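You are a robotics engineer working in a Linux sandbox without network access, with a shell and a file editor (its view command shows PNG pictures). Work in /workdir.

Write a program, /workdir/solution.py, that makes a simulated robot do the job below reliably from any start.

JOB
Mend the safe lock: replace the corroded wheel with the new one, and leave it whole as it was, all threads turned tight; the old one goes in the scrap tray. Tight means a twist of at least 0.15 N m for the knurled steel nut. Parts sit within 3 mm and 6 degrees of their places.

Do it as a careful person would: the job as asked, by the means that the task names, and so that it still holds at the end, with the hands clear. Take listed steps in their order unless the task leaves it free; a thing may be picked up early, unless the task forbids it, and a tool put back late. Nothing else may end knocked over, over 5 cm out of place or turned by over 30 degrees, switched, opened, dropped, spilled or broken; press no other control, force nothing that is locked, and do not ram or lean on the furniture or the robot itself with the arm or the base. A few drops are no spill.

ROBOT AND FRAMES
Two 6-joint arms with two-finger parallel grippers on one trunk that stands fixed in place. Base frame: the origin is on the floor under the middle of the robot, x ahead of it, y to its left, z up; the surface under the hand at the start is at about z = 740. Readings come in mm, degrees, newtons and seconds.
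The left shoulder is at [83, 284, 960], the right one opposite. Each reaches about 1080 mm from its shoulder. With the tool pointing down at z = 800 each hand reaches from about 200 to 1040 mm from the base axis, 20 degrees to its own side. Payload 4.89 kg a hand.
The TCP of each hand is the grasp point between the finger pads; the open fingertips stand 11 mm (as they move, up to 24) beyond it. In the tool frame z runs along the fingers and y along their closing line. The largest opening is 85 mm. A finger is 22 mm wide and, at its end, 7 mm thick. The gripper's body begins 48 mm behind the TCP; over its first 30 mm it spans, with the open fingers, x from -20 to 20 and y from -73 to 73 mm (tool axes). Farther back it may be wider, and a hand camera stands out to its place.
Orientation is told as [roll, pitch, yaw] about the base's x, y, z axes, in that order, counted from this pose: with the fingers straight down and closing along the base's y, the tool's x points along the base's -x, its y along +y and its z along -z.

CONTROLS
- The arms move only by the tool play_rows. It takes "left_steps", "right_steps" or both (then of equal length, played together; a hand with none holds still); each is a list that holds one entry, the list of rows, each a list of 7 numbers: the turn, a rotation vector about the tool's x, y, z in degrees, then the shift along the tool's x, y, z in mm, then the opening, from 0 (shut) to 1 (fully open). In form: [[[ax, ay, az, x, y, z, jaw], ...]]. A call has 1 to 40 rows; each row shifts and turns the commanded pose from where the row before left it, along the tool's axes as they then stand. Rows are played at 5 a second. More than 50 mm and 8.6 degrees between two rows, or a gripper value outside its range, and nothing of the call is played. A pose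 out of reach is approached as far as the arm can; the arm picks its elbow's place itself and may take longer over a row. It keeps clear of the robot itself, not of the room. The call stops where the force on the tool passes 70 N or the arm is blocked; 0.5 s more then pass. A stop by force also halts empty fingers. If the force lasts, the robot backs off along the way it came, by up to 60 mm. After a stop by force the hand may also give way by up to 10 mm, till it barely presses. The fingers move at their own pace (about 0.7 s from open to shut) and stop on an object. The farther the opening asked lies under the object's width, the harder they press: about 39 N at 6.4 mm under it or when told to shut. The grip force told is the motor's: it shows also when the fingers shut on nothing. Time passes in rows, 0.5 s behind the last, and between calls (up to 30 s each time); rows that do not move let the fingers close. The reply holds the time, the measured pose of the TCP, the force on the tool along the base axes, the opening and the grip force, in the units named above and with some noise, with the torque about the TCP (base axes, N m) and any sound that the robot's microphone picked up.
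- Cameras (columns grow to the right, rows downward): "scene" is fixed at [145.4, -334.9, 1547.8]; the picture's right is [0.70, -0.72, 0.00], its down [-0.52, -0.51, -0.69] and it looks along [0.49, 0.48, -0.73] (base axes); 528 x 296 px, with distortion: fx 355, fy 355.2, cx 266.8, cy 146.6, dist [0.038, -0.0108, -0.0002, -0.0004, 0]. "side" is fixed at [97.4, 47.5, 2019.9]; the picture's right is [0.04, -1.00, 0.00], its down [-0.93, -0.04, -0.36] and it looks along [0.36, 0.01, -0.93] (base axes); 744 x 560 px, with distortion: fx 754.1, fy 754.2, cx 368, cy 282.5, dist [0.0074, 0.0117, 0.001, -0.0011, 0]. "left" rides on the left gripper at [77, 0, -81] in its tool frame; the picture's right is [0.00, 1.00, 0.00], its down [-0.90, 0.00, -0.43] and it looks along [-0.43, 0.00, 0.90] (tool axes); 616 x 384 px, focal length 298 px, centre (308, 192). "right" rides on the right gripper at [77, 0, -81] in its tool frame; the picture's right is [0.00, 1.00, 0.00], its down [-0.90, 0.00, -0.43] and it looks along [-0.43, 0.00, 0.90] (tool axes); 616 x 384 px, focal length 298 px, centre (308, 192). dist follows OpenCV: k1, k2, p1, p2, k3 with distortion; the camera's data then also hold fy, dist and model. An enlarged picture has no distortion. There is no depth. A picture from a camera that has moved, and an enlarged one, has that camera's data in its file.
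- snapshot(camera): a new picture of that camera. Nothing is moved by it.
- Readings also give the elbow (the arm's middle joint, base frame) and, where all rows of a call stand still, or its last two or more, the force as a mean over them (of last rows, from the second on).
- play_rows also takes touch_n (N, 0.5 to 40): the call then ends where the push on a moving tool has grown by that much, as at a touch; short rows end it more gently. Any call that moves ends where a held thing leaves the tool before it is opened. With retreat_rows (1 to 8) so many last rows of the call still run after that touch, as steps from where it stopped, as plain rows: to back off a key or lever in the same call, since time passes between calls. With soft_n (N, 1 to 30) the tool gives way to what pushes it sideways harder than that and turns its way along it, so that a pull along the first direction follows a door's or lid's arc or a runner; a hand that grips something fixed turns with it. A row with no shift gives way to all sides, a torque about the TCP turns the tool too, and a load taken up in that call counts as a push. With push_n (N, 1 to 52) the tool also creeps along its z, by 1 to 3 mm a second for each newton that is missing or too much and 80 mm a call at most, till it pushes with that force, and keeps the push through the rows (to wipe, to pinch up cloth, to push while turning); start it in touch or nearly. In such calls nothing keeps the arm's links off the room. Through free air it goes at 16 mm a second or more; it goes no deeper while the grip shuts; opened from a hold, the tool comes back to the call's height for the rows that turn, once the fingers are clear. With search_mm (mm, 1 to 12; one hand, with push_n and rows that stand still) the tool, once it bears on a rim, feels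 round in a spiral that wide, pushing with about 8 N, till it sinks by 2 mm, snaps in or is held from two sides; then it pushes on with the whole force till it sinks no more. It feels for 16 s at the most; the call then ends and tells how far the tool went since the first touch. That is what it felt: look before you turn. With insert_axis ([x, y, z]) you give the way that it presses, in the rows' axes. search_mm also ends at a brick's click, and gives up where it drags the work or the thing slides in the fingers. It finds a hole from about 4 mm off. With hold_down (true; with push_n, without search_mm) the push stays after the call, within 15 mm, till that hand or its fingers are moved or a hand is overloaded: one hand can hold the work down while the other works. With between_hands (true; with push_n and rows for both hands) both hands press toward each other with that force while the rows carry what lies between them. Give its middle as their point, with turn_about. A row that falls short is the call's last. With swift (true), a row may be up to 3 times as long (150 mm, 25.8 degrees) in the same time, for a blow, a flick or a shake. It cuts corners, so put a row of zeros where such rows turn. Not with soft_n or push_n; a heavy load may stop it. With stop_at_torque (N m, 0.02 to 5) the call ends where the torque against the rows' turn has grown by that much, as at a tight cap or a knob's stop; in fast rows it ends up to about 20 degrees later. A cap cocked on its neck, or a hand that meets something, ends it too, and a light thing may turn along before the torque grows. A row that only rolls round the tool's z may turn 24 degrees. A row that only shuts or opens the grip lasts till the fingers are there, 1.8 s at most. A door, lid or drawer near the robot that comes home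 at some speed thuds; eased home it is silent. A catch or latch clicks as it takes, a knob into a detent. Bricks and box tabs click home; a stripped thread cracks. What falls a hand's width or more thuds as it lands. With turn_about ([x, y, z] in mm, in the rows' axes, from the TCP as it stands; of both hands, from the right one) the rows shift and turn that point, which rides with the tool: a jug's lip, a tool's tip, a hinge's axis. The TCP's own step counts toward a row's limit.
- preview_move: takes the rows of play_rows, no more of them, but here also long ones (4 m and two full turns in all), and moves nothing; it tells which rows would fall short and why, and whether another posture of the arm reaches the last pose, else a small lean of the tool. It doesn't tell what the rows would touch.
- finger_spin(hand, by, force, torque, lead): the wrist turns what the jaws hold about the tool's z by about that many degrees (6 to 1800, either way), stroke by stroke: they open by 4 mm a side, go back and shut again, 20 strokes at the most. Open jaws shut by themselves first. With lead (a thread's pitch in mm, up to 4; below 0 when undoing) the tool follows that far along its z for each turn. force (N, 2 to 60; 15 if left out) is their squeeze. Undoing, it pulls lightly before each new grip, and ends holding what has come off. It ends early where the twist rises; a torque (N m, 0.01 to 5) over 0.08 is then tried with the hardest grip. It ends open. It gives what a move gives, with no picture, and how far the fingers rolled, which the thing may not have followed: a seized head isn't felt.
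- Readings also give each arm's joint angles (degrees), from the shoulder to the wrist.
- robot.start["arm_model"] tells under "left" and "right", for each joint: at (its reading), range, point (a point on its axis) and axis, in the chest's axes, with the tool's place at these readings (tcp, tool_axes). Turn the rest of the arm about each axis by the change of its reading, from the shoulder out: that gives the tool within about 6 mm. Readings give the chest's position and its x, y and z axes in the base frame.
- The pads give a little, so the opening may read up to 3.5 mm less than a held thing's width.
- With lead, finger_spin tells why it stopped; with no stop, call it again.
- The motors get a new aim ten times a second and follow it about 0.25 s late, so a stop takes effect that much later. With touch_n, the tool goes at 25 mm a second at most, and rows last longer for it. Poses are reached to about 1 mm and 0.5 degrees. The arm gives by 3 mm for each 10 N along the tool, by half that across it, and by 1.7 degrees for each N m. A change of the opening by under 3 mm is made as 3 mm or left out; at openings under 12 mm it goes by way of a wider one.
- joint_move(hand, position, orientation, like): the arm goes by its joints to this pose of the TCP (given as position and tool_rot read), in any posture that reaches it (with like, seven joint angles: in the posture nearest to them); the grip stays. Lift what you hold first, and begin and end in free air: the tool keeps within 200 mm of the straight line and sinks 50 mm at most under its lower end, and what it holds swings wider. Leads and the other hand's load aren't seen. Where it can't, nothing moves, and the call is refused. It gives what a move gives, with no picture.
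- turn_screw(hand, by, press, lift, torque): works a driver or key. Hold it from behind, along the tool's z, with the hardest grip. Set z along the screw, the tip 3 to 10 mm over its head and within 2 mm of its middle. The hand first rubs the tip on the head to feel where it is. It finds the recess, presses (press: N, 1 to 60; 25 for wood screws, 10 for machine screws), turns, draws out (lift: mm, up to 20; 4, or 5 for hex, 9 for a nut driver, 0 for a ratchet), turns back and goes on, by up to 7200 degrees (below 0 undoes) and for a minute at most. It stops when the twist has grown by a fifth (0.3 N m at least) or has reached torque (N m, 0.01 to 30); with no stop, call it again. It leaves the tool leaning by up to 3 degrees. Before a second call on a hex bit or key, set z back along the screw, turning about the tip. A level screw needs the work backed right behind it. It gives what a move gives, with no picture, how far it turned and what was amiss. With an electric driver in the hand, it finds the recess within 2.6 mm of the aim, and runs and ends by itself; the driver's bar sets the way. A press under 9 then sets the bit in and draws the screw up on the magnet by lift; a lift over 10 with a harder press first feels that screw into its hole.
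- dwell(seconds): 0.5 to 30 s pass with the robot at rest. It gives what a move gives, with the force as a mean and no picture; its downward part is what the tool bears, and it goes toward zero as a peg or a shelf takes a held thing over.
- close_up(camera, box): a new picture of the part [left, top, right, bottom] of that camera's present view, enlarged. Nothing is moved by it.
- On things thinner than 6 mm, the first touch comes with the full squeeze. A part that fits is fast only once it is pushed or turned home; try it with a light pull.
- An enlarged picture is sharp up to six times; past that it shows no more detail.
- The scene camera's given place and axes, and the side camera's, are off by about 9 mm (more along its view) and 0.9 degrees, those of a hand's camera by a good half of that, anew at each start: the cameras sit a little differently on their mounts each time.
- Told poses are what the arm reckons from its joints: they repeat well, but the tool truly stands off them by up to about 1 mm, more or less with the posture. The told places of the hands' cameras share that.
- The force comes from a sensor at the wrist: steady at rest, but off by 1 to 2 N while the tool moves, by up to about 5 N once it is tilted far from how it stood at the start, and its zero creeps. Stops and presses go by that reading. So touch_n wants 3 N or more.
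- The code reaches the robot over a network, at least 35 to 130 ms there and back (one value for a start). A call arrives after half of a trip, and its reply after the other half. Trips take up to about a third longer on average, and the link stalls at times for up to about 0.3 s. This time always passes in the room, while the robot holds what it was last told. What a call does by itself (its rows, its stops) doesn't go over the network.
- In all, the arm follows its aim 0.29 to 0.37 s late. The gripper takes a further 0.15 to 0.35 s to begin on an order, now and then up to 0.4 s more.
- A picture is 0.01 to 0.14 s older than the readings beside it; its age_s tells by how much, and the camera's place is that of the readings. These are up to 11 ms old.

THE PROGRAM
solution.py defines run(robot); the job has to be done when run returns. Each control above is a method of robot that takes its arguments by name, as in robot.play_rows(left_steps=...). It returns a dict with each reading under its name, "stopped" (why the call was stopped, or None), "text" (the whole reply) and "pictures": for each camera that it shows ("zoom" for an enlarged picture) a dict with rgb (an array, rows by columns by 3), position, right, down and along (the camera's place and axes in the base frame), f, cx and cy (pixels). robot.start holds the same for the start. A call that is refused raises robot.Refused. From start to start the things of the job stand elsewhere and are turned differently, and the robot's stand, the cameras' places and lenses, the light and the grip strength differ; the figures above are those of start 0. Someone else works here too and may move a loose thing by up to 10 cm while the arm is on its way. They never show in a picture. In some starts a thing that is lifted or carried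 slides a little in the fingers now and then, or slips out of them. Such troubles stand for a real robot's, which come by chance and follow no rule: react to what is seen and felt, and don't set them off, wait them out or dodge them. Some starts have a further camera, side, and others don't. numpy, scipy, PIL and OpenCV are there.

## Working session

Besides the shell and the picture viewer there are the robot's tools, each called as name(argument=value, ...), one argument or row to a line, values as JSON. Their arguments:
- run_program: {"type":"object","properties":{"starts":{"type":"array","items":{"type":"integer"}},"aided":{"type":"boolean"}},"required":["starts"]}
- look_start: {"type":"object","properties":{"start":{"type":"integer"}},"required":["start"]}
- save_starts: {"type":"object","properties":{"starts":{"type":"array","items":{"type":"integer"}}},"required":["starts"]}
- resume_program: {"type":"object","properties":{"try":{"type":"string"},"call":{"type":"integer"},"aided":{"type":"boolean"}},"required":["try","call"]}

Start 0 reads:
time_s: 0.0
left_position: [634.4, 380.9, 1090.1]
left_tool_rot: [0.0, 0.0, 0.0]
left_contact_force: [0.2, 0.0, -0.1]
left_ft_torque: [-0.01, 0.03, 0.0]
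left_gripper_width: 85.3
left_grip_force: 0.1
left_joint angles: [-9.6, 9.6, 0.0, 87.4, 96.9, 89.9, -9.6]
left_elbow: [131.0, 425.2, 1378.8]
right_position: [646.9, -245.5, 1079.8]
right_tool_rot: [0.0, 0.1, 0.0]
right_contact_force: [0.3, 0.0, 0.2]
right_ft_torque: [0.02, 0.05, 0.0]
right_gripper_width: 85.3
right_grip_force: 0.0
right_joint angles: [3.9, 14.8, 0.0, 82.3, 97.0, 90.0, 3.9]
right_elbow: [168.0, -405.8, 1371.0]
chest position: [0.1, -0.2, 960.2]
chest axes: [[1.0, 0.0, 0.0], [0.0, 1.0, 0.0], [0.0, 0.0, 1.0]]
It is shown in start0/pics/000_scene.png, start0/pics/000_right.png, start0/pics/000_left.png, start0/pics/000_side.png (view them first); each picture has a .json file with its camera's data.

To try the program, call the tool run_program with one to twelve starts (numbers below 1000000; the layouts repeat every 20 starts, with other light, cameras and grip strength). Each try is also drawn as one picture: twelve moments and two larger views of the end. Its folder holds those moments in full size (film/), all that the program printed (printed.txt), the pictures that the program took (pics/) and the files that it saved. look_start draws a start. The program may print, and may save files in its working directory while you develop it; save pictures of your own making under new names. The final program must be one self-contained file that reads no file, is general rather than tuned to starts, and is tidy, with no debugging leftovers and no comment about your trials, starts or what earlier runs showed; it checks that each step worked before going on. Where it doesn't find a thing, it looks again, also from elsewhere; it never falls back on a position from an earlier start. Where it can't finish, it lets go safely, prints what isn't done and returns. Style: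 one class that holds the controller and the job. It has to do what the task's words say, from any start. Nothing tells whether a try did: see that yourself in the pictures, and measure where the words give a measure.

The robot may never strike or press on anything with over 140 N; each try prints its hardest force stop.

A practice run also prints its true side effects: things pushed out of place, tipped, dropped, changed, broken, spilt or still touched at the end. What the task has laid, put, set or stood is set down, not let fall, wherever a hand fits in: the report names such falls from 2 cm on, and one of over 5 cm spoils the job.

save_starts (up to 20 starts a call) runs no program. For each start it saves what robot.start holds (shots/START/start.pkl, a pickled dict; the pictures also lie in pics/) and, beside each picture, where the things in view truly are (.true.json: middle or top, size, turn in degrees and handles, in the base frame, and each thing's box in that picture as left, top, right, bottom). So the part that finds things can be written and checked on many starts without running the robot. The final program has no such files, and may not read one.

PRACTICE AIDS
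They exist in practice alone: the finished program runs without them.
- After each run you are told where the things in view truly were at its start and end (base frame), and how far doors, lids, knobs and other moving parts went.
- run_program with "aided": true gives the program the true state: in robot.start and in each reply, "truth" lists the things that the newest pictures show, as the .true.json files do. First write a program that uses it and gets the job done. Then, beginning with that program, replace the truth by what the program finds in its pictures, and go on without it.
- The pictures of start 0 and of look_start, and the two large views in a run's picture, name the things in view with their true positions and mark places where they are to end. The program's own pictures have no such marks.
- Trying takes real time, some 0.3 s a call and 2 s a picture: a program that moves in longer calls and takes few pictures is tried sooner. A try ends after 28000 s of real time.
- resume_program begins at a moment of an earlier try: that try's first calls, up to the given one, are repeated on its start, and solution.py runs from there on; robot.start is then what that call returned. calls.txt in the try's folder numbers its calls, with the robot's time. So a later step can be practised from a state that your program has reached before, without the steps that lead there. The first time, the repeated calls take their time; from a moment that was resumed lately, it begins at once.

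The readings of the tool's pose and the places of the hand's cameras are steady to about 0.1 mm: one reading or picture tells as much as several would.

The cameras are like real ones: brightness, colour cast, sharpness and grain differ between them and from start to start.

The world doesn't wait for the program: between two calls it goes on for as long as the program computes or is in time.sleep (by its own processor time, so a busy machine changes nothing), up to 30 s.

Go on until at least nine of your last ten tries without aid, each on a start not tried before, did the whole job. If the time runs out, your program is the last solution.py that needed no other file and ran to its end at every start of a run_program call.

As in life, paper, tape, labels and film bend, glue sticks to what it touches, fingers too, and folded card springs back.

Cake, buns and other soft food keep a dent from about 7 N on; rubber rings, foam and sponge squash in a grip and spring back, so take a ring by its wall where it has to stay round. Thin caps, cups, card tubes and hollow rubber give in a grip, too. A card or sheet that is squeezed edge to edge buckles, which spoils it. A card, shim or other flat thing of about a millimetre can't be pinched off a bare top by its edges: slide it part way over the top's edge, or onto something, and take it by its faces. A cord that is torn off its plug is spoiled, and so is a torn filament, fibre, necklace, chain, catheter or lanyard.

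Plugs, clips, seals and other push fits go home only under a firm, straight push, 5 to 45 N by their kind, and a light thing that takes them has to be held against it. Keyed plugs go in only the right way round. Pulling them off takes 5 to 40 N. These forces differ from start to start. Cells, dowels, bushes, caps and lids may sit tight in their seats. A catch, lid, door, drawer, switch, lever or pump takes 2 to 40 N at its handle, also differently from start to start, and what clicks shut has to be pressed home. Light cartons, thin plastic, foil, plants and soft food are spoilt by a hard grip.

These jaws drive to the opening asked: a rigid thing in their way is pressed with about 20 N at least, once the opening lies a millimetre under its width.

```bash
cd /workdir; ls -laR . | head -50; cat start0/pics/*.json; nproc; python3 -c "import cv2,scipy,numpy;print(cv2.__version__,scipy.__version__,numpy.__version__)"
```

```text
.:
total 16
drwxr-xr-x  4 agent agent 4096 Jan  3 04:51 .
drwxr-xr-x 22 root  root  4096 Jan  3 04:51 ..
drwxr-xr-x  2 agent agent 4096 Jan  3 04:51 pics
drwxr-xr-x  3 agent agent 4096 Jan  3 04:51 start0

./pics:
total 8
drwxr-xr-x 2 agent agent 4096 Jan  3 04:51 .
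drwxr-xr-x 4 agent agent 4096 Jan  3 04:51 ..

./start0:
total 12
drwxr-xr-x 3 agent agent 4096 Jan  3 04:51 .
drwxr-xr-x 4 agent agent 4096 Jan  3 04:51 ..
drwxr-xr-x 2 agent agent 4096 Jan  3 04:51 pics

./start0/pics:
total 1436
drwxr-xr-x 2 agent agent   4096 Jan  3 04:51 .
drwxr-xr-x 3 agent agent   4096 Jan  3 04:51 ..
-rw-r--r-- 1 agent agent    195 Jan  1  1970 000_left.json
-rw-r--r-- 1 agent agent 377745 Jan  1  1970 000_left.png
-rw-r--r-- 1 agent agent    196 Jan  1  1970 000_right.json
-rw-r--r-- 1 agent agent 304760 Jan  1  1970 000_right.png
-rw-r--r-- 1 agent agent    273 Jan  1  1970 000_scene.json
-rw-r--r-- 1 agent agent 256630 Jan  1  1970 000_scene.png
-rw-r--r-- 1 agent agent    271 Jan  1  1970 000_side.json
-rw-r--r-- 1 agent agent 496091 Jan  1  1970 000_side.png
{"position": [557.7, 381.0, 1171.1], "right": [0.0014, 1.0, -0.0008], "down": [0.9017, -0.0009, 0.4324], "along": [0.4324, -0.0013, -0.9017], "f": 297.5, "cx": 308.0, "cy": 192.0, "age_s": 0.024}{"position": [569.6, -246.1, 1161.0], "right": [0.0002, 1.0, -0.0002], "down": [0.9027, -0.0003, 0.4303], "along": [0.4303, -0.0003, -0.9027], "f": 297.5, "cx": 308.0, "cy": 192.0, "age_s": 0.053}{"position": [145.4, -334.9, 1547.8], "right": [0.6979, -0.7162, 0.0], "down": [-0.5199, -0.5067, -0.6877], "along": [0.4925, 0.48, -0.726], "f": 355.0, "cx": 266.8, "cy": 146.6, "fy": 355.2, "dist": [0.038, -0.0108, -0.0002, -0.0004, 0], "model": "radial", "age_s": 0.042}{"position": [97.4, 47.5, 2019.9], "right": [0.0409, -0.9992, 0.0], "down": [-0.9332, -0.0382, -0.3574], "along": [0.3571, 0.0146, -0.9339], "f": 754.1, "cx": 368.0, "cy": 282.5, "fy": 754.2, "dist": [0.0074, 0.0117, 0.001, -0.0011, 0], "model": "radial", "age_s": 0.024}2
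4.12.0 1.16.1 2.3.5
```

View /workdir/start0/pics/000_scene.png

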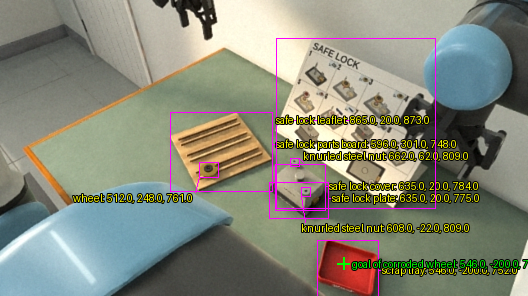

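View /workdir/start0/pics/000_right.png

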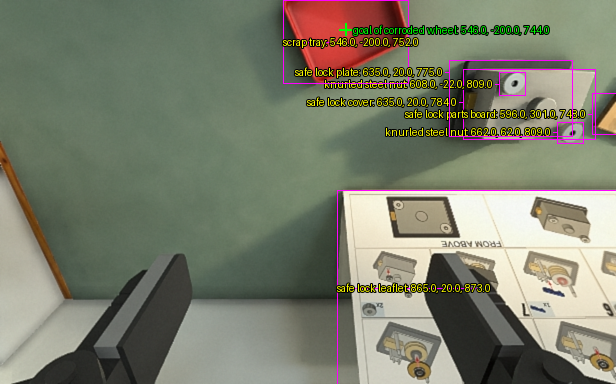

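View /workdir/start0/pics/000_left.png

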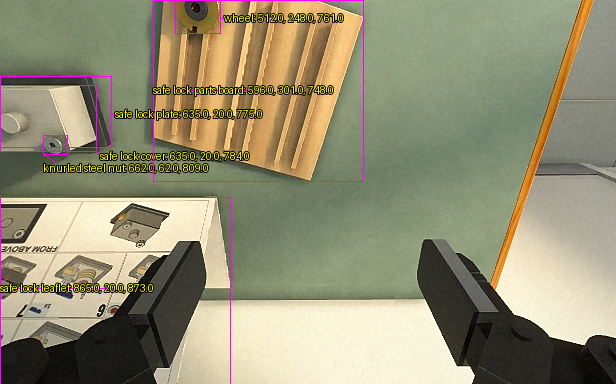

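View /workdir/start0/pics/000_side.png

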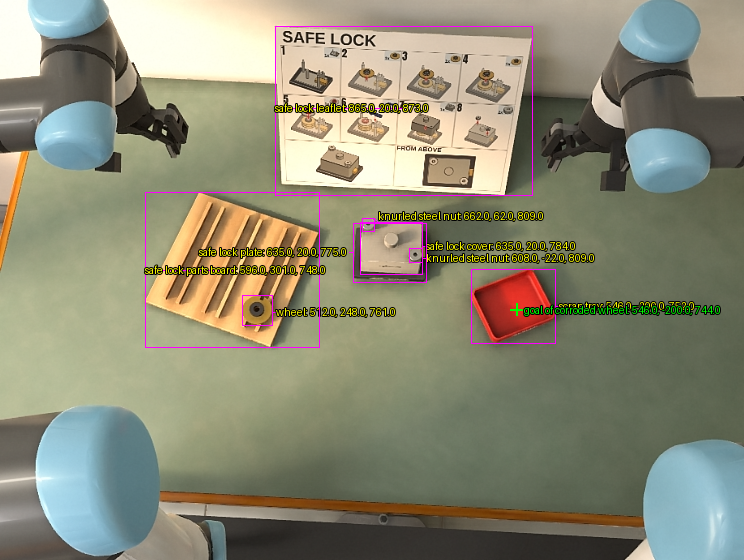

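save_starts(
  starts=[0,1,2,3,4,5,6,7,8,9,10,11,12,13,14,15,16,17,18,19],
)

```text
shots/0: start.pkl, pics/000_scene.true.json, pics/000_right.true.json, pics/000_left.true.json, pics/000_side.true.json
shots/1: start.pkl, pics/000_scene.true.json, pics/000_right.true.json, pics/000_left.true.json, pics/000_side.true.json
shots/2: start.pkl, pics/000_scene.true.json, pics/000_right.true.json, pics/000_left.true.json, pics/000_side.true.json
shots/3: start.pkl, pics/000_scene.true.json, pics/000_right.true.json, pics/000_left.true.json, pics/000_side.true.json
shots/4: start.pkl, pics/000_scene.true.json, pics/000_right.true.json, pics/000_left.true.json, pics/000_side.true.json
shots/5: start.pkl, pics/000_scene.true.json, pics/000_right.true.json, pics/000_left.true.json, pics/000_side.true.json
shots/6: start.pkl, pics/000_scene.true.json, pics/000_right.true.json, pics/000_left.true.json, pics/000_side.true.json
shots/7: start.pkl, pics/000_scene.true.json, pics/000_right.true.json, pics/000_left.true.json, pics/000_side.true.json
shots/8: start.pkl, pics/000_scene.true.json, pics/000_right.true.json, pics/000_left.true.json, pics/000_side.true.json
shots/9: start.pkl, pics/000_scene.true.json, pics/000_right.true.json, pics/000_left.true.json, pics/000_side.true.json
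shots/10: start.pkl, pics/000_scene.true.json, pics/000_right.true.json, pics/000_left.true.json, pics/000_side.true.json
shots/11: start.pkl, pics/000_scene.true.json, pics/000_right.true.json, pics/000_left.true.json, pics/000_side.true.json
shots/12: start.pkl, pics/000_scene.true.json, pics/000_right.true.json, pics/000_left.true.json, pics/000_side.true.json
shots/13: start.pkl, pics/000_scene.true.json, pics/000_right.true.json, pics/000_left.true.json, pics/000_side.true.json
shots/14: start.pkl, pics/000_scene.true.json, pics/000_right.true.json, pics/000_left.true.json, pics/000_side.true.json
shots/15: start.pkl, pics/000_scene.true.json, pics/000_right.true.json, pics/000_left.true.json, pics/000_side.true.json
shots/16: start.pkl, pics/000_scene.true.json, pics/000_right.true.json, pics/000_left.true.json, pics/000_side.true.json
shots/17: start.pkl, pics/000_scene.true.json, pics/000_right.true.json, pics/000_left.true.json, pics/000_side.true.json
shots/18: start.pkl, pics/000_scene.true.json, pics/000_right.true.json, pics/000_left.true.json, pics/000_side.true.json
shots/19: start.pkl, pics/000_scene.true.json, pics/000_right.true.json, pics/000_left.true.json, pics/000_side.true.json
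```

```bash
cd /workdir; ls -R shots/0 shots/1; cat shots/0/pics/000_side.true.json; python3 -c "
import pickle
s=pickle.load(open('shots/0/start.pkl','rb'))
for k,v in s.items():
    if k=='pictures':
        for c,p in v.items(): print(c,{a:(b.shape if a=='rgb' else b) for a,b in p.items()})
    else: print(k,v)
"
```

```text
shots/0:
pics
start.pkl

shots/0/pics:
000_left.json
000_left.png
000_left.true.json
000_right.json
000_right.png
000_right.true.json
000_scene.json
000_scene.png
000_scene.true.json
000_side.json
000_side.png
000_side.true.json

shots/1:
pics
start.pkl

shots/1/pics:
000_left.json
000_left.png
000_left.true.json
000_right.json
000_right.png
000_right.true.json
000_scene.json
000_scene.png
000_scene.true.json
000_side.json
000_side.png
000_side.true.json
{"time_s": 0.0, "things": [{"name": "wheel", "centre": [512.0, 248.0, 761.0], "size": [52.0, 52.0, 9.0], "yaw": -107.0, "tilt": 0, "foot_top_z": [757.0, 766.0], "box": [242, 295, 272, 325]}, {"name": "safe lock cover", "centre": [635.0, 20.0, 784.0], "size": [106.0, 76.0, 64.0], "yaw": -90.0, "tilt": 0, "foot_top_z": [752.0, 816.0], "box": [360, 222, 422, 274]}, {"name": "knurled steel nut", "centre": [662.0, 62.0, 809.0], "size": [22.0, 22.0, 13.0], "yaw": -90.0, "tilt": 0, "foot_top_z": [802.0, 815.0], "box": [362, 218, 374, 231]}, {"name": "knurled steel nut", "centre": [608.0, -22.0, 809.0], "size": [22.0, 22.0, 13.0], "yaw": -90.0, "tilt": 0, "foot_top_z": [802.0, 815.0], "box": [409, 248, 422, 262]}, {"name": "scrap", "top": [546.0, -200.0, 744.0], "size": [114.0, 94.0], "yaw": -65.0}, {"name": "scrap tray", "centre": [546.0, -200.0, 752.0], "size": [120.0, 100.0, 24.0], "yaw": -65.0, "tilt": 0, "foot_top_z": [740.0, 764.0], "box": [471, 269, 555, 343]}, {"name": "safe lock parts board", "centre":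 [596.0, 301.0, 748.0], "size": [240.0, 230.0, 17.0], "yaw": -107.0, "tilt": 0, "foot_top_z": [740.0, 757.0], "box": [145, 192, 319, 347]}, {"name": "safe lock plate", "centre": [635.0, 20.0, 775.0], "size": [130.0, 96.0, 71.0], "yaw": -90.0, "tilt": 0, "foot_top_z": [740.0, 811.0], "box": [353, 223, 426, 282]}, {"name": "safe lock leaflet", "centre": [865.0, 20.0, 873.0], "size": [420.0, 193.0, 265.0], "yaw": -90.0, "tilt": 0, "foot_top_z": [740.0, 1005.0], "box": [275, 26, 532, 195]}]}stopped None
text time_s: 0.0
left_position: [634.4, 380.9, 1090.1]
left_tool_rot: [0.0, 0.0, 0.0]
left_contact_force: [0.2, 0.0, -0.1]
left_ft_torque: [-0.01, 0.03, 0.0]
left_gripper_width: 85.3
left_grip_force: 0.1
left_joint angles: [-9.6, 9.6, 0.0, 87.4, 96.9, 89.9, -9.6]
left_elbow: [131.0, 425.2, 1378.8]
right_position: [646.9, -245.5, 1079.8]
right_tool_rot: [0.0, 0.1, 0.0]
right_contact_force: [0.3, 0.0, 0.2]
right_ft_torque: [0.02, 0.05, 0.0]
right_gripper_width: 85.3
right_grip_force: 0.0
right_joint angles: [3.9, 14.8, 0.0, 82.3, 97.0, 90.0, 3.9]
right_elbow: [168.0, -405.8, 1371.0]
chest position: [0.1, -0.2, 960.2]
chest axes: [[1.0, 0.0, 0.0], [0.0, 1.0, 0.0], [0.0, 0.0, 1.0]]
time_s 0.0
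left_position [634.4, 380.9, 1090.1]
left_tool_rot [0.0, 0.0, 0.0]
left_contact_force [0.2, 0.0, -0.1]
left_ft_torque [-0.01, 0.03, 0.0]
left_gripper_width 85.3
left_grip_force 0.1
left_joint angles [-9.6, 9.6, 0.0, 87.4, 96.9, 89.9, -9.6]
left_elbow [131.0, 425.2, 1378.8]
right_position [646.9, -245.5, 1079.8]
right_tool_rot [0.0, 0.1, 0.0]
right_contact_force [0.3, 0.0, 0.2]
right_ft_torque [0.02, 0.05, 0.0]
right_gripper_width 85.3
right_grip_force 0.0
right_joint angles [3.9, 14.8, 0.0, 82.3, 97.0, 90.0, 3.9]
right_elbow [168.0, -405.8, 1371.0]
chest position [0.1, -0.2, 960.2]
chest axes [[1.0, 0.0, 0.0], [0.0, 1.0, 0.0], [0.0, 0.0, 1.0]]
scene {'position': array([ 145.4, -334.9, 1547.8]), 'right': array([ 0.6979, -0.7162,  0.    ]), 'down': array([-0.5199, -0.5067, -0.6877]), 'along': array([ 0.4925,  0.48  , -0.726 ]), 'f': 355.0, 'cx': 266.8, 'cy': 146.6, 'fy': 355.2, 'dist': array([ 0.038 , -0.0108, -0.0002, -0.0004,  0.    ]), 'model': 'radial', 'age_s': 0.042, 'rgb': (296, 528, 3)}
right {'position': array([ 569.6, -246.1, 1161. ]), 'right': array([ 2.e-04,  1.e+00, -2.e-04]), 'down': array([ 9.027e-01, -3.000e-04,  4.303e-01]), 'along': array([ 4.303e-01, -3.000e-04, -9.027e-01]), 'f': 297.5, 'cx': 308.0, 'cy': 192.0, 'age_s': 0.053, 'rgb': (384, 616, 3)}
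left {'position': array([ 557.7,  381. , 1171.1]), 'right': array([ 1.4e-03,  1.0e+00, -8.0e-04]), 'down': array([ 9.017e-01, -9.000e-04,  4.324e-01]), 'along': array([ 0.4324, -0.0013, -0.9017]), 'f': 297.5, 'cx': 308.0, 'cy': 192.0, 'age_s': 0.024, 'rgb': (384, 616, 3)}
side {'position': array([  97.4,   47.5, 2019.9]), 'right': array([ 0.0409, -0.9992,  0.    ]), 'down': array([-0.9332, -0.0382, -0.3574]), 'along': array([ 0.3571,  0.0146, -0.9339]), 'f': 754.1, 'cx': 368.0, 'cy': 282.5, 'fy': 754.2, 'dist': array([ 0.0074,  0.0117,  0.001 , -0.0011,  0.    ]), 'model': 'radial', 'age_s': 0.024, 'rgb': (560, 744, 3)}
arm_model {'left': {'at': [-9.62, 9.56, 0.01, 87.36, 96.94, 89.95, -9.61], 'range': [[-170.0, 170.0], [-95.0, 112.0], [0.0, 0.0], [2.0, 164.0], [-66.0, 273.0], [-170.0, 170.0], [-175.0, 175.0]], 'point': [[60.0, 420.0, 0.0], [83.1, 283.9, 0.0], [83.1, 283.9, 0.0], [130.7, 424.9, 419.1], [514.4, 489.9, 371.9], [535.6, 364.7, 371.9], [634.3, 381.3, 271.9]], 'axis': [[0.0, 0.0, -1.0], [-0.1671, 0.9859, 0.0], [0.0, 0.0, 0.0], [-0.1671, 0.9859, 0.0], [0.1671, -0.9859, 0.0], [0.9859, 0.1671, 0.0003], [-0.0005, 0.0009, 1.0]], 'slides': [False, False, False, False, False, False, False], 'tcp': [634.3, 381.2, 129.9], 'tool_axes': [[-1.0, -0.0001, -0.0005], [-0.0001, 1.0, -0.0009], [0.0005, -0.0009, -1.0]]}, 'right': {'at': [3.91, 14.84, 0.0, 82.29, 97.04, 90.02, 3.87], 'range': [[-170.0, 170.0], [-95.0, 112.0], [0.0, 0.0], [2.0, 164.0], [-66.0, 273.0], [-170.0, 170.0], [-175.0, 175.0]], 'point': [[60.0, -420.0, 0.0], [50.6, -282.3, 0.0], [50.6, -282.3, 0.0], [168.1, -405.6, 410.8], [556.2, -379.1, 362.2], [547.5, -252.4, 362.2], [647.1, -245.6, 262.0]], 'axis': [[0.0, 0.0, 1.0], [-0.0681, 0.9977, 0.0], [0.0, 0.0, 0.0], [-0.0681, 0.9977, 0.0], [0.0681, -0.9977, 0.0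], [-0.9977, -0.0681, 0.0016], [-0.0016, -0.0004, -1.0]], 'slides': [False, False, False, False, False, False, False], 'tcp': [646.9, -245.7, 120.0], 'tool_axes': [[-1.0, -0.0007, 0.0016], [-0.0007, 1.0, -0.0004], [-0.0016, -0.0004, -1.0]]}}
```

```bash
cd /workdir; cat > summ.py <<'E'
import json,glob,pickle,numpy as np,cv2
ims=[]
for i in range(20):
    s=pickle.load(open(f'shots/{i}/start.pkl','rb'))
    T={}
    for f in glob.glob(f'shots/{i}/pics/*.true.json'):
        for t in json.load(open(f))['things']:
            T[(t['name'],tuple(t.get('centre',t.get('top'))))]=t
    print(i,list(s['pictures']),s['left_position'],s['right_position'],s['chest position'],s['pictures']['scene']['position'], s['pictures']['scene']['rgb'].shape, s['pictures']['left']['rgb'].shape, s['pictures']['left']['f'])
    for k in sorted(T):
        if k[0]!='scrap':print('    ',k,T[k]['size'],T[k]['yaw'],T[k].get('foot_top_z'))
    ims.append(cv2.resize(s['pictures']['scene']['rgb'][:,:,::-1],(528,296)))
cv2.imwrite('pics/sc.png',np.vstack([np.hstack(ims[r*4:r*4+4]) for r in range(5)]))
E
python3 summ.py
```

```text
0 ['scene', 'right', 'left', 'side'] [634.4, 380.9, 1090.1] [646.9, -245.5, 1079.8] [0.1, -0.2, 960.2] [ 145.4 -334.9 1547.8] (296, 528, 3) (384, 616, 3) 297.5
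     ('knurled steel nut', (608.0, -22.0, 809.0)) [22.0, 22.0, 13.0] -90.0 [802.0, 815.0]
     ('knurled steel nut', (662.0, 62.0, 809.0)) [22.0, 22.0, 13.0] -90.0 [802.0, 815.0]
     ('safe lock cover', (635.0, 20.0, 784.0)) [106.0, 76.0, 64.0] -90.0 [752.0, 816.0]
     ('safe lock leaflet', (865.0, 20.0, 873.0)) [420.0, 193.0, 265.0] -90.0 [740.0, 1005.0]
     ('safe lock parts board', (596.0, 301.0, 748.0)) [240.0, 230.0, 17.0] -107.0 [740.0, 757.0]
     ('safe lock plate', (635.0, 20.0, 775.0)) [130.0, 96.0, 71.0] -90.0 [740.0, 811.0]
     ('scrap tray', (546.0, -200.0, 752.0)) [120.0, 100.0, 24.0] -65.0 [740.0, 764.0]
     ('wheel', (512.0, 248.0, 761.0)) [52.0, 52.0, 9.0] -107.0 [757.0, 766.0]
1 ['scene', 'right', 'left', 'side'] [535.0, 167.9, 1088.0] [601.2, -299.1, 1032.1] [0.0, 0.2, 960.0] [ 160.5 -644.7 1336.1] (296, 528, 3) (384, 616, 3) 297.5
     ('knurled steel nut', (708.0, -122.0, 809.0)) [22.0, 22.0, 13.0] -90.0 [802.0, 815.0]
     ('knurled steel nut', (762.0, -38.0, 809.0)) [22.0, 22.0, 13.0] -90.0 [802.0, 815.0]
     ('safe lock cover', (735.0, -80.0, 784.0)) [106.0, 76.0, 64.0] -90.0 [752.0, 816.0]
     ('safe lock parts board', (652.0, 199.0, 748.0)) [240.0, 230.0, 17.0] -102.0 [740.0, 757.0]
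     ('safe lock plate', (735.0, -80.0, 775.0)) [130.0, 96.0, 71.0] -90.0 [740.0, 811.0]
     ('scrap tray', (734.0, -285.0, 752.0)) [120.0, 100.0, 24.0] -58.0 [740.0, 764.0]
     ('wheel', (573.0, 139.0, 761.0)) [52.0, 52.0, 9.0] -102.0 [757.0, 766.0]
2 ['scene', 'right', 'left', 'side'] [699.8, 349.4, 1054.0] [536.0, -163.2, 1084.6] [0.1, 0.1, 959.9] [-1.0000e+00  8.8160e+02  1.5653e+03] (296, 528, 3) (384, 616, 3) 297.5
     ('knurled steel nut', (658.0, 28.0, 809.0)) [22.0, 22.0, 13.0] -90.0 [802.0, 815.0]
     ('knurled steel nut', (712.0, 112.0, 809.0)) [22.0, 22.0, 13.0] -90.0 [802.0, 815.0]
     ('safe lock cover', (685.0, 70.0, 784.0)) [106.0, 76.0, 64.0] -90.0 [752.0, 816.0]
     ('safe lock leaflet', (897.0, 112.0, 873.0)) [420.0, 193.0, 265.0] -86.0 [740.0, 1005.0]
     ('safe lock parts board', (605.0, 313.0, 748.0)) [240.0, 230.0, 17.0] -89.0 [740.0, 757.0]
     ('safe lock plate', (685.0, 70.0, 775.0)) [130.0, 96.0, 71.0] -90.0 [740.0, 811.0]
     ('scrap tray', (675.0, -123.0, 752.0)) [120.0, 100.0, 24.0] -127.0 [740.0, 764.0]
     ('wheel', (541.0, 236.0, 761.0)) [52.0, 52.0, 9.0] -89.0 [757.0, 766.0]
3 ['scene', 'right', 'left', 'side'] [651.8, 285.4, 1100.0] [521.3, -205.9, 1091.0] [-0.1, -0.1, 960.1] [ 239.8  586.5 1360.4] (296, 528, 3) (384, 616, 3) 297.5
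     ('knurled steel nut', (708.0, -72.0, 809.0)) [22.0, 22.0, 13.0] -90.0 [802.0, 815.0]
     ('knurled steel nut', (762.0, 12.0, 809.0)) [22.0, 22.0, 13.0] -90.0 [802.0, 815.0]
     ('safe lock cover', (735.0, -30.0, 784.0)) [106.0, 76.0, 64.0] -90.0 [752.0, 816.0]
     ('safe lock parts board', (655.0, 248.0, 748.0)) [240.0, 230.0, 17.0] -92.0 [740.0, 757.0]
     ('safe lock plate', (735.0, -30.0, 775.0)) [130.0, 96.0, 71.0] -90.0 [740.0, 811.0]
     ('scrap tray', (721.0, -190.0, 752.0)) [120.0, 100.0, 24.0] -110.0 [740.0, 764.0]
     ('wheel', (587.0, 176.0, 761.0)) [52.0, 52.0, 9.0] -92.0 [757.0, 766.0]
4 ['scene', 'right', 'left', 'side'] [516.1, 219.0, 1083.6] [540.5, -147.7, 1024.3] [0.0, 0.0, 959.9] [  44.2  821.6 1568.1] (296, 528, 3) (384, 616, 3) 297.5
     ('knurled steel nut', (608.0, -22.0, 809.0)) [22.0, 22.0, 13.0] -90.0 [802.0, 815.0]
     ('knurled steel nut', (662.0, 62.0, 809.0)) [22.0, 22.0, 13.0] -90.0 [802.0, 815.0]
     ('safe lock cover', (635.0, 20.0, 784.0)) [106.0, 76.0, 64.0] -90.0 [752.0, 816.0]
     ('safe lock leaflet', (867.0, 37.0, 873.0)) [420.0, 193.0, 265.0] -86.0 [740.0, 1005.0]
     ('safe lock parts board', (547.0, 291.0, 748.0)) [240.0, 230.0, 17.0] -82.0 [740.0, 757.0]
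     ('safe lock plate', (635.0, 20.0, 775.0)) [130.0, 96.0, 71.0] -90.0 [740.0, 811.0]
     ('scrap tray', (638.0, -196.0, 752.0)) [120.0, 100.0, 24.0] -123.0 [740.0, 764.0]
     ('wheel', (493.0, 208.0, 761.0)) [52.0, 52.0, 9.0] -82.0 [757.0, 766.0]
5 ['scene', 'right', 'left', 'side'] [630.2, 441.6, 1072.3] [574.2, -186.4, 1070.6] [0.2, -0.0, 960.0] [  71.4  636.  1369.6] (296, 528, 3) (384, 616, 3) 297.5
     ('knurled steel nut', (608.0, 28.0, 809.0)) [22.0, 22.0, 13.0] -90.0 [802.0, 815.0]
     ('knurled steel nut', (662.0, 112.0, 809.0)) [22.0, 22.0, 13.0] -90.0 [802.0, 815.0]
     ('safe lock cover', (635.0, 70.0, 784.0)) [106.0, 76.0, 64.0] -90.0 [752.0, 816.0]
     ('safe lock parts board', (599.0, 298.0, 748.0)) [240.0, 230.0, 17.0] -101.0 [740.0, 757.0]
     ('safe lock plate', (635.0, 70.0, 775.0)) [130.0, 96.0, 71.0] -90.0 [740.0, 811.0]
     ('scrap tray', (548.0, -137.0, 752.0)) [120.0, 100.0, 24.0] -102.0 [740.0, 764.0]
     ('wheel', (521.0, 237.0, 761.0)) [52.0, 52.0, 9.0] -101.0 [757.0, 766.0]
6 ['scene', 'right', 'left', 'side'] [643.7, 236.9, 1020.8] [619.1, -256.3, 1032.7] [0.0, 0.0, 960.0] [ 903.5  547.4 1405.7] (296, 528, 3) (384, 616, 3) 297.5
     ('knurled steel nut', (708.0, -22.0, 809.0)) [22.0, 22.0, 13.0] -90.0 [802.0, 815.0]
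     ('knurled steel nut', (762.0, 62.0, 809.0)) [22.0, 22.0, 13.0] -90.0 [802.0, 815.0]
     ('safe lock cover', (735.0, 20.0, 784.0)) [106.0, 76.0, 64.0] -90.0 [752.0, 816.0]
     ('safe lock leaflet', (952.0, -3.0, 873.0)) [420.0, 193.0, 265.0] -87.0 [740.0, 1005.0]
     ('safe lock parts board', (658.0, 297.0, 748.0)) [240.0, 230.0, 17.0] -90.0 [740.0, 757.0]
     ('safe lock plate', (735.0, 20.0, 775.0)) [130.0, 96.0, 71.0] -90.0 [740.0, 811.0]
     ('scrap tray', (705.0, -237.0, 752.0)) [120.0, 100.0, 24.0] -121.0 [740.0, 764.0]
     ('wheel', (593.0, 223.0, 761.0)) [52.0, 52.0, 9.0] -90.0 [757.0, 766.0]
7 ['scene', 'right', 'left', 'side'] [621.6, 433.6, 1069.7] [521.7, -205.5, 1013.1] [-0.1, -0.0, 960.0] [  78.4  574.9 1405. ] (296, 528, 3) (384, 616, 3) 297.5
     ('knurled steel nut', (608.0, 28.0, 809.0)) [22.0, 22.0, 13.0] -90.0 [802.0, 815.0]
     ('knurled steel nut', (662.0, 112.0, 809.0)) [22.0, 22.0, 13.0] -90.0 [802.0, 815.0]
     ('safe lock cover', (635.0, 70.0, 784.0)) [106.0, 76.0, 64.0] -90.0 [752.0, 816.0]
     ('safe lock parts board', (625.0, 281.0, 748.0)) [240.0, 230.0, 17.0] -88.0 [740.0, 757.0]
     ('safe lock plate', (635.0, 70.0, 775.0)) [130.0, 96.0, 71.0] -90.0 [740.0, 811.0]
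     ('scrap tray', (592.0, -122.0, 752.0)) [120.0, 100.0, 24.0] -53.0 [740.0, 764.0]
     ('wheel', (563.0, 204.0, 761.0)) [52.0, 52.0, 9.0] -88.0 [757.0, 766.0]
8 ['scene', 'right', 'left', 'side'] [715.5, 330.8, 1004.6] [534.2, -315.5, 1000.7] [0.0, 0.0, 960.1] [ 356.4  476.3 1557.2] (296, 528, 3) (384, 616, 3) 297.5
     ('knurled steel nut', (708.0, -72.0, 809.0)) [22.0, 22.0, 13.0] -90.0 [802.0, 815.0]
     ('knurled steel nut', (762.0, 12.0, 809.0)) [22.0, 22.0, 13.0] -90.0 [802.0, 815.0]
     ('safe lock cover', (735.0, -30.0, 784.0)) [106.0, 76.0, 64.0] -90.0 [752.0, 816.0]
     ('safe lock parts board', (659.0, 241.0, 748.0)) [240.0, 230.0, 17.0] -91.0 [740.0, 757.0]
     ('safe lock plate', (735.0, -30.0, 775.0)) [130.0, 96.0, 71.0] -90.0 [740.0, 811.0]
     ('scrap tray', (673.0, -242.0, 752.0)) [120.0, 100.0, 24.0] -123.0 [740.0, 764.0]
     ('wheel', (592.0, 167.0, 761.0)) [52.0, 52.0, 9.0] -91.0 [757.0, 766.0]
9 ['scene', 'right', 'left', 'side'] [686.7, 315.4, 1065.5] [520.8, -206.7, 1096.7] [-0.1, -0.1, 960.1] [ 313.5  659.3 1383.1] (296, 528, 3) (384, 616, 3) 297.5
     ('knurled steel nut', (658.0, -72.0, 809.0)) [22.0, 22.0, 13.0] -90.0 [802.0, 815.0]
     ('knurled steel nut', (712.0, 12.0, 809.0)) [22.0, 22.0, 13.0] -90.0 [802.0, 815.0]
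     ('safe lock cover', (685.0, -30.0, 784.0)) [106.0, 76.0, 64.0] -90.0 [752.0, 816.0]
     ('safe lock parts board', (631.0, 217.0, 748.0)) [240.0, 230.0, 17.0] -93.0 [740.0, 757.0]
     ('safe lock plate', (685.0, -30.0, 775.0)) [130.0, 96.0, 71.0] -90.0 [740.0, 811.0]
     ('scrap tray', (665.0, -206.0, 752.0)) [120.0, 100.0, 24.0] -123.0 [740.0, 764.0]
     ('wheel', (563.0, 145.0, 761.0)) [52.0, 52.0, 9.0] -93.0 [757.0, 766.0]
10 ['scene', 'right', 'left', 'side'] [532.2, 261.2, 1016.9] [545.1, -260.5, 1041.1] [-0.1, -0.2, 960.1] [ 3.0000e-01 -4.9850e+02  1.3103e+03] (296, 528, 3) (384, 616, 3) 297.5
     ('knurled steel nut', (608.0, -22.0, 809.0)) [22.0, 22.0, 13.0] -90.0 [802.0, 815.0]
     ('knurled steel nut', (662.0, 62.0, 809.0)) [22.0, 22.0, 13.0] -90.0 [802.0, 815.0]
     ('safe lock cover', (635.0, 20.0, 784.0)) [106.0, 76.0, 64.0] -90.0 [752.0, 816.0]
     ('safe lock parts board', (546.0, 291.0, 748.0)) [240.0, 230.0, 17.0] -62.0 [740.0, 757.0]
     ('safe lock plate', (635.0, 20.0, 775.0)) [130.0, 96.0, 71.0] -90.0 [740.0, 811.0]
     ('scrap tray', (645.0, -223.0, 752.0)) [120.0, 100.0, 24.0] -103.0 [740.0, 764.0]
     ('wheel', (524.0, 194.0, 761.0)) [52.0, 52.0, 9.0] -62.0 [757.0, 766.0]
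11 ['scene', 'right', 'left', 'side'] [590.9, 259.6, 1079.1] [569.1, -197.1, 1014.8] [-0.0, 0.1, 959.9] [ 259.5  592.2 1405. ] (296, 528, 3) (384, 616, 3) 297.5
     ('knurled steel nut', (658.0, 28.0, 809.0)) [22.0, 22.0, 13.0] -90.0 [802.0, 815.0]
     ('knurled steel nut', (712.0, 112.0, 809.0)) [22.0, 22.0, 13.0] -90.0 [802.0, 815.0]
     ('safe lock cover', (685.0, 70.0, 784.0)) [106.0, 76.0, 64.0] -90.0 [752.0, 816.0]
     ('safe lock leaflet', (902.0, 62.0, 873.0)) [420.0, 193.0, 265.0] -91.0 [740.0, 1005.0]
     ('safe lock parts board', (636.0, 338.0, 748.0)) [240.0, 230.0, 17.0] -77.0 [740.0, 757.0]
     ('safe lock plate', (685.0, 70.0, 775.0)) [130.0, 96.0, 71.0] -90.0 [740.0, 811.0]
     ('scrap tray', (711.0, -159.0, 752.0)) [120.0, 100.0, 24.0] -104.0 [740.0, 764.0]
     ('wheel', (589.0, 250.0, 761.0)) [52.0, 52.0, 9.0] -77.0 [757.0, 766.0]
12 ['scene', 'right', 'left', 'side'] [725.3, 304.3, 996.0] [602.5, -245.5, 1067.6] [0.1, 0.2, 959.9] [ 189.5 -596.8 1385.2] (296, 528, 3) (384, 616, 3) 297.5
     ('knurled steel nut', (608.0, -72.0, 809.0)) [22.0, 22.0, 13.0] -90.0 [802.0, 815.0]
     ('knurled steel nut', (662.0, 12.0, 809.0)) [22.0, 22.0, 13.0] -90.0 [802.0, 815.0]
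     ('safe lock cover', (635.0, -30.0, 784.0)) [106.0, 76.0, 64.0] -90.0 [752.0, 816.0]
     ('safe lock leaflet', (846.0, -11.0, 873.0)) [420.0, 193.0, 265.0] -86.0 [740.0, 1005.0]
     ('safe lock parts board', (554.0, 241.0, 748.0)) [240.0, 230.0, 17.0] -97.0 [740.0, 757.0]
     ('safe lock plate', (635.0, -30.0, 775.0)) [130.0, 96.0, 71.0] -90.0 [740.0, 811.0]
     ('scrap tray', (549.0, -215.0, 752.0)) [120.0, 100.0, 24.0] -63.0 [740.0, 764.0]
     ('wheel', (480.0, 174.0, 761.0)) [52.0, 52.0, 9.0] -97.0 [757.0, 766.0]
13 ['scene', 'right', 'left', 'side'] [563.4, 338.7, 1077.1] [543.5, -137.4, 1033.8] [0.1, 0.1, 959.8] [ 841.3  539.6 1535.4] (296, 528, 3) (384, 616, 3) 297.5
     ('knurled steel nut', (658.0, 28.0, 809.0)) [22.0, 22.0, 13.0] -90.0 [802.0, 815.0]
     ('knurled steel nut', (712.0, 112.0, 809.0)) [22.0, 22.0, 13.0] -90.0 [802.0, 815.0]
     ('safe lock cover', (685.0, 70.0, 784.0)) [106.0, 76.0, 64.0] -90.0 [752.0, 816.0]
     ('safe lock parts board', (609.0, 300.0, 748.0)) [240.0, 230.0, 17.0] -74.0 [740.0, 757.0]
     ('safe lock plate', (685.0, 70.0, 775.0)) [130.0, 96.0, 71.0] -90.0 [740.0, 811.0]
     ('scrap tray', (708.0, -164.0, 752.0)) [120.0, 100.0, 24.0] -76.0 [740.0, 764.0]
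     ('wheel', (566.0, 210.0, 761.0)) [52.0, 52.0, 9.0] -74.0 [757.0, 766.0]
14 ['scene', 'right', 'left', 'side'] [692.0, 326.3, 1034.8] [588.9, -215.3, 1012.1] [-0.2, 0.1, 960.1] [ 892.5  608.2 1429.3] (296, 528, 3) (384, 616, 3) 297.5
     ('knurled steel nut', (708.0, -22.0, 809.0)) [22.0, 22.0, 13.0] -90.0 [802.0, 815.0]
     ('knurled steel nut', (762.0, 62.0, 809.0)) [22.0, 22.0, 13.0] -90.0 [802.0, 815.0]
     ('safe lock cover', (735.0, 20.0, 784.0)) [106.0, 76.0, 64.0] -90.0 [752.0, 816.0]
     ('safe lock parts board', (671.0, 264.0, 748.0)) [240.0, 230.0, 17.0] -95.0 [740.0, 757.0]
     ('safe lock plate', (735.0, 20.0, 775.0)) [130.0, 96.0, 71.0] -90.0 [740.0, 811.0]
     ('scrap tray', (702.0, -207.0, 752.0)) [120.0, 100.0, 24.0] -120.0 [740.0, 764.0]
     ('wheel', (600.0, 194.0, 761.0)) [52.0, 52.0, 9.0] -95.0 [757.0, 766.0]
15 ['scene', 'right', 'left', 'side'] [615.5, 259.5, 1061.9] [548.1, -115.8, 1071.9] [0.0, 0.1, 960.1] [ 158.9  877.4 1569.1] (296, 528, 3) (384, 616, 3) 297.5
     ('knurled steel nut', (658.0, 28.0, 809.0)) [22.0, 22.0, 13.0] -90.0 [802.0, 815.0]
     ('knurled steel nut', (712.0, 112.0, 809.0)) [22.0, 22.0, 13.0] -90.0 [802.0, 815.0]
     ('safe lock cover', (685.0, 70.0, 784.0)) [106.0, 76.0, 64.0] -90.0 [752.0, 816.0]
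     ('safe lock leaflet', (908.0, 108.0, 873.0)) [420.0, 193.0, 265.0] -92.0 [740.0, 1005.0]
     ('safe lock parts board', (657.0, 277.0, 748.0)) [240.0, 230.0, 17.0] -91.0 [740.0, 757.0]
     ('safe lock plate', (685.0, 70.0, 775.0)) [130.0, 96.0, 71.0] -90.0 [740.0, 811.0]
     ('scrap tray', (678.0, -152.0, 752.0)) [120.0, 100.0, 24.0] -97.0 [740.0, 764.0]
     ('wheel', (591.0, 202.0, 761.0)) [52.0, 52.0, 9.0] -91.0 [757.0, 766.0]
16 ['scene', 'right', 'left', 'side'] [538.1, 155.4, 1053.1] [524.3, -197.6, 1098.4] [-0.1, -0.1, 960.0] [ 174.8  879.7 1524.1] (296, 528, 3) (384, 616, 3) 297.5
     ('knurled steel nut', (608.0, -72.0, 809.0)) [22.0, 22.0, 13.0] -90.0 [802.0, 815.0]
     ('knurled steel nut', (662.0, 12.0, 809.0)) [22.0, 22.0, 13.0] -90.0 [802.0, 815.0]
     ('safe lock cover', (635.0, -30.0, 784.0)) [106.0, 76.0, 64.0] -90.0 [752.0, 816.0]
     ('safe lock leaflet', (858.0, -23.0, 873.0)) [420.0, 193.0, 265.0] -88.0 [740.0, 1005.0]
     ('safe lock parts board', (582.0, 253.0, 748.0)) [240.0, 230.0, 17.0] -85.0 [740.0, 757.0]
     ('safe lock plate', (635.0, -30.0, 775.0)) [130.0, 96.0, 71.0] -90.0 [740.0, 811.0]
     ('scrap tray', (665.0, -286.0, 752.0)) [120.0, 100.0, 24.0] -118.0 [740.0, 764.0]
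     ('wheel', (523.0, 173.0, 761.0)) [52.0, 52.0, 9.0] -85.0 [757.0, 766.0]
17 ['scene', 'right', 'left', 'side'] [556.2, 361.6, 1018.5] [552.1, -99.7, 1020.3] [-0.1, -0.0, 960.0] [ 200.   766.4 1332.9] (296, 528, 3) (384, 616, 3) 297.5
     ('knurled steel nut', (658.0, 78.0, 809.0)) [22.0, 22.0, 13.0] -90.0 [802.0, 815.0]
     ('knurled steel nut', (712.0, 162.0, 809.0)) [22.0, 22.0, 13.0] -90.0 [802.0, 815.0]
     ('safe lock cover', (685.0, 120.0, 784.0)) [106.0, 76.0, 64.0] -90.0 [752.0, 816.0]
     ('safe lock leaflet', (902.0, 86.0, 873.0)) [420.0, 193.0, 265.0] -94.0 [740.0, 1005.0]
     ('safe lock parts board', (607.0, 392.0, 748.0)) [240.0, 230.0, 17.0] -122.0 [740.0, 757.0]
     ('safe lock plate', (685.0, 120.0, 775.0)) [130.0, 96.0, 71.0] -90.0 [740.0, 811.0]
     ('scrap tray', (707.0, -86.0, 752.0)) [120.0, 100.0, 24.0] -81.0 [740.0, 764.0]
     ('wheel', (512.0, 362.0, 761.0)) [52.0, 52.0, 9.0] -122.0 [757.0, 766.0]
18 ['scene', 'right', 'left', 'side'] [544.5, 134.3, 1075.3] [621.3, -290.4, 1020.4] [0.1, -0.1, 960.1] [ 127.8 -600.9 1347.5] (296, 528, 3) (384, 616, 3) 297.5
     ('knurled steel nut', (608.0, -122.0, 809.0)) [22.0, 22.0, 13.0] -90.0 [802.0, 815.0]
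     ('knurled steel nut', (662.0, -38.0, 809.0)) [22.0, 22.0, 13.0] -90.0 [802.0, 815.0]
     ('safe lock cover', (635.0, -80.0, 784.0)) [106.0, 76.0, 64.0] -90.0 [752.0, 816.0]
     ('safe lock leaflet', (857.0, -86.0, 873.0)) [420.0, 193.0, 265.0] -85.0 [740.0, 1005.0]
     ('safe lock parts board', (583.0, 173.0, 748.0)) [240.0, 230.0, 17.0] -74.0 [740.0, 757.0]
     ('safe lock plate', (635.0, -80.0, 775.0)) [130.0, 96.0, 71.0] -90.0 [740.0, 811.0]
     ('scrap tray', (550.0, -303.0, 752.0)) [120.0, 100.0, 24.0] -109.0 [740.0, 764.0]
     ('wheel', (541.0, 83.0, 761.0)) [52.0, 52.0, 9.0] -74.0 [757.0, 766.0]
19 ['scene', 'right', 'left', 'side'] [595.6, 283.4, 1077.3] [612.5, -279.2, 1089.8] [0.1, 0.2, 960.1] [ 367.4 -607.1 1416.1] (296, 528, 3) (384, 616, 3) 297.5
     ('knurled steel nut', (658.0, -72.0, 809.0)) [22.0, 22.0, 13.0] -90.0 [802.0, 815.0]
     ('knurled steel nut', (712.0, 12.0, 809.0)) [22.0, 22.0, 13.0] -90.0 [802.0, 815.0]
     ('safe lock cover', (685.0, -30.0, 784.0)) [106.0, 76.0, 64.0] -90.0 [752.0, 816.0]
     ('safe lock parts board', (613.0, 226.0, 748.0)) [240.0, 230.0, 17.0] -66.0 [740.0, 757.0]
     ('safe lock plate', (685.0, -30.0, 775.0)) [130.0, 96.0, 71.0] -90.0 [740.0, 811.0]
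     ('scrap tray', (616.0, -252.0, 752.0)) [120.0, 100.0, 24.0] -98.0 [740.0, 764.0]
     ('wheel', (583.0, 131.0, 761.0)) [52.0, 52.0, 9.0] -66.0 [757.0, 766.0]
```

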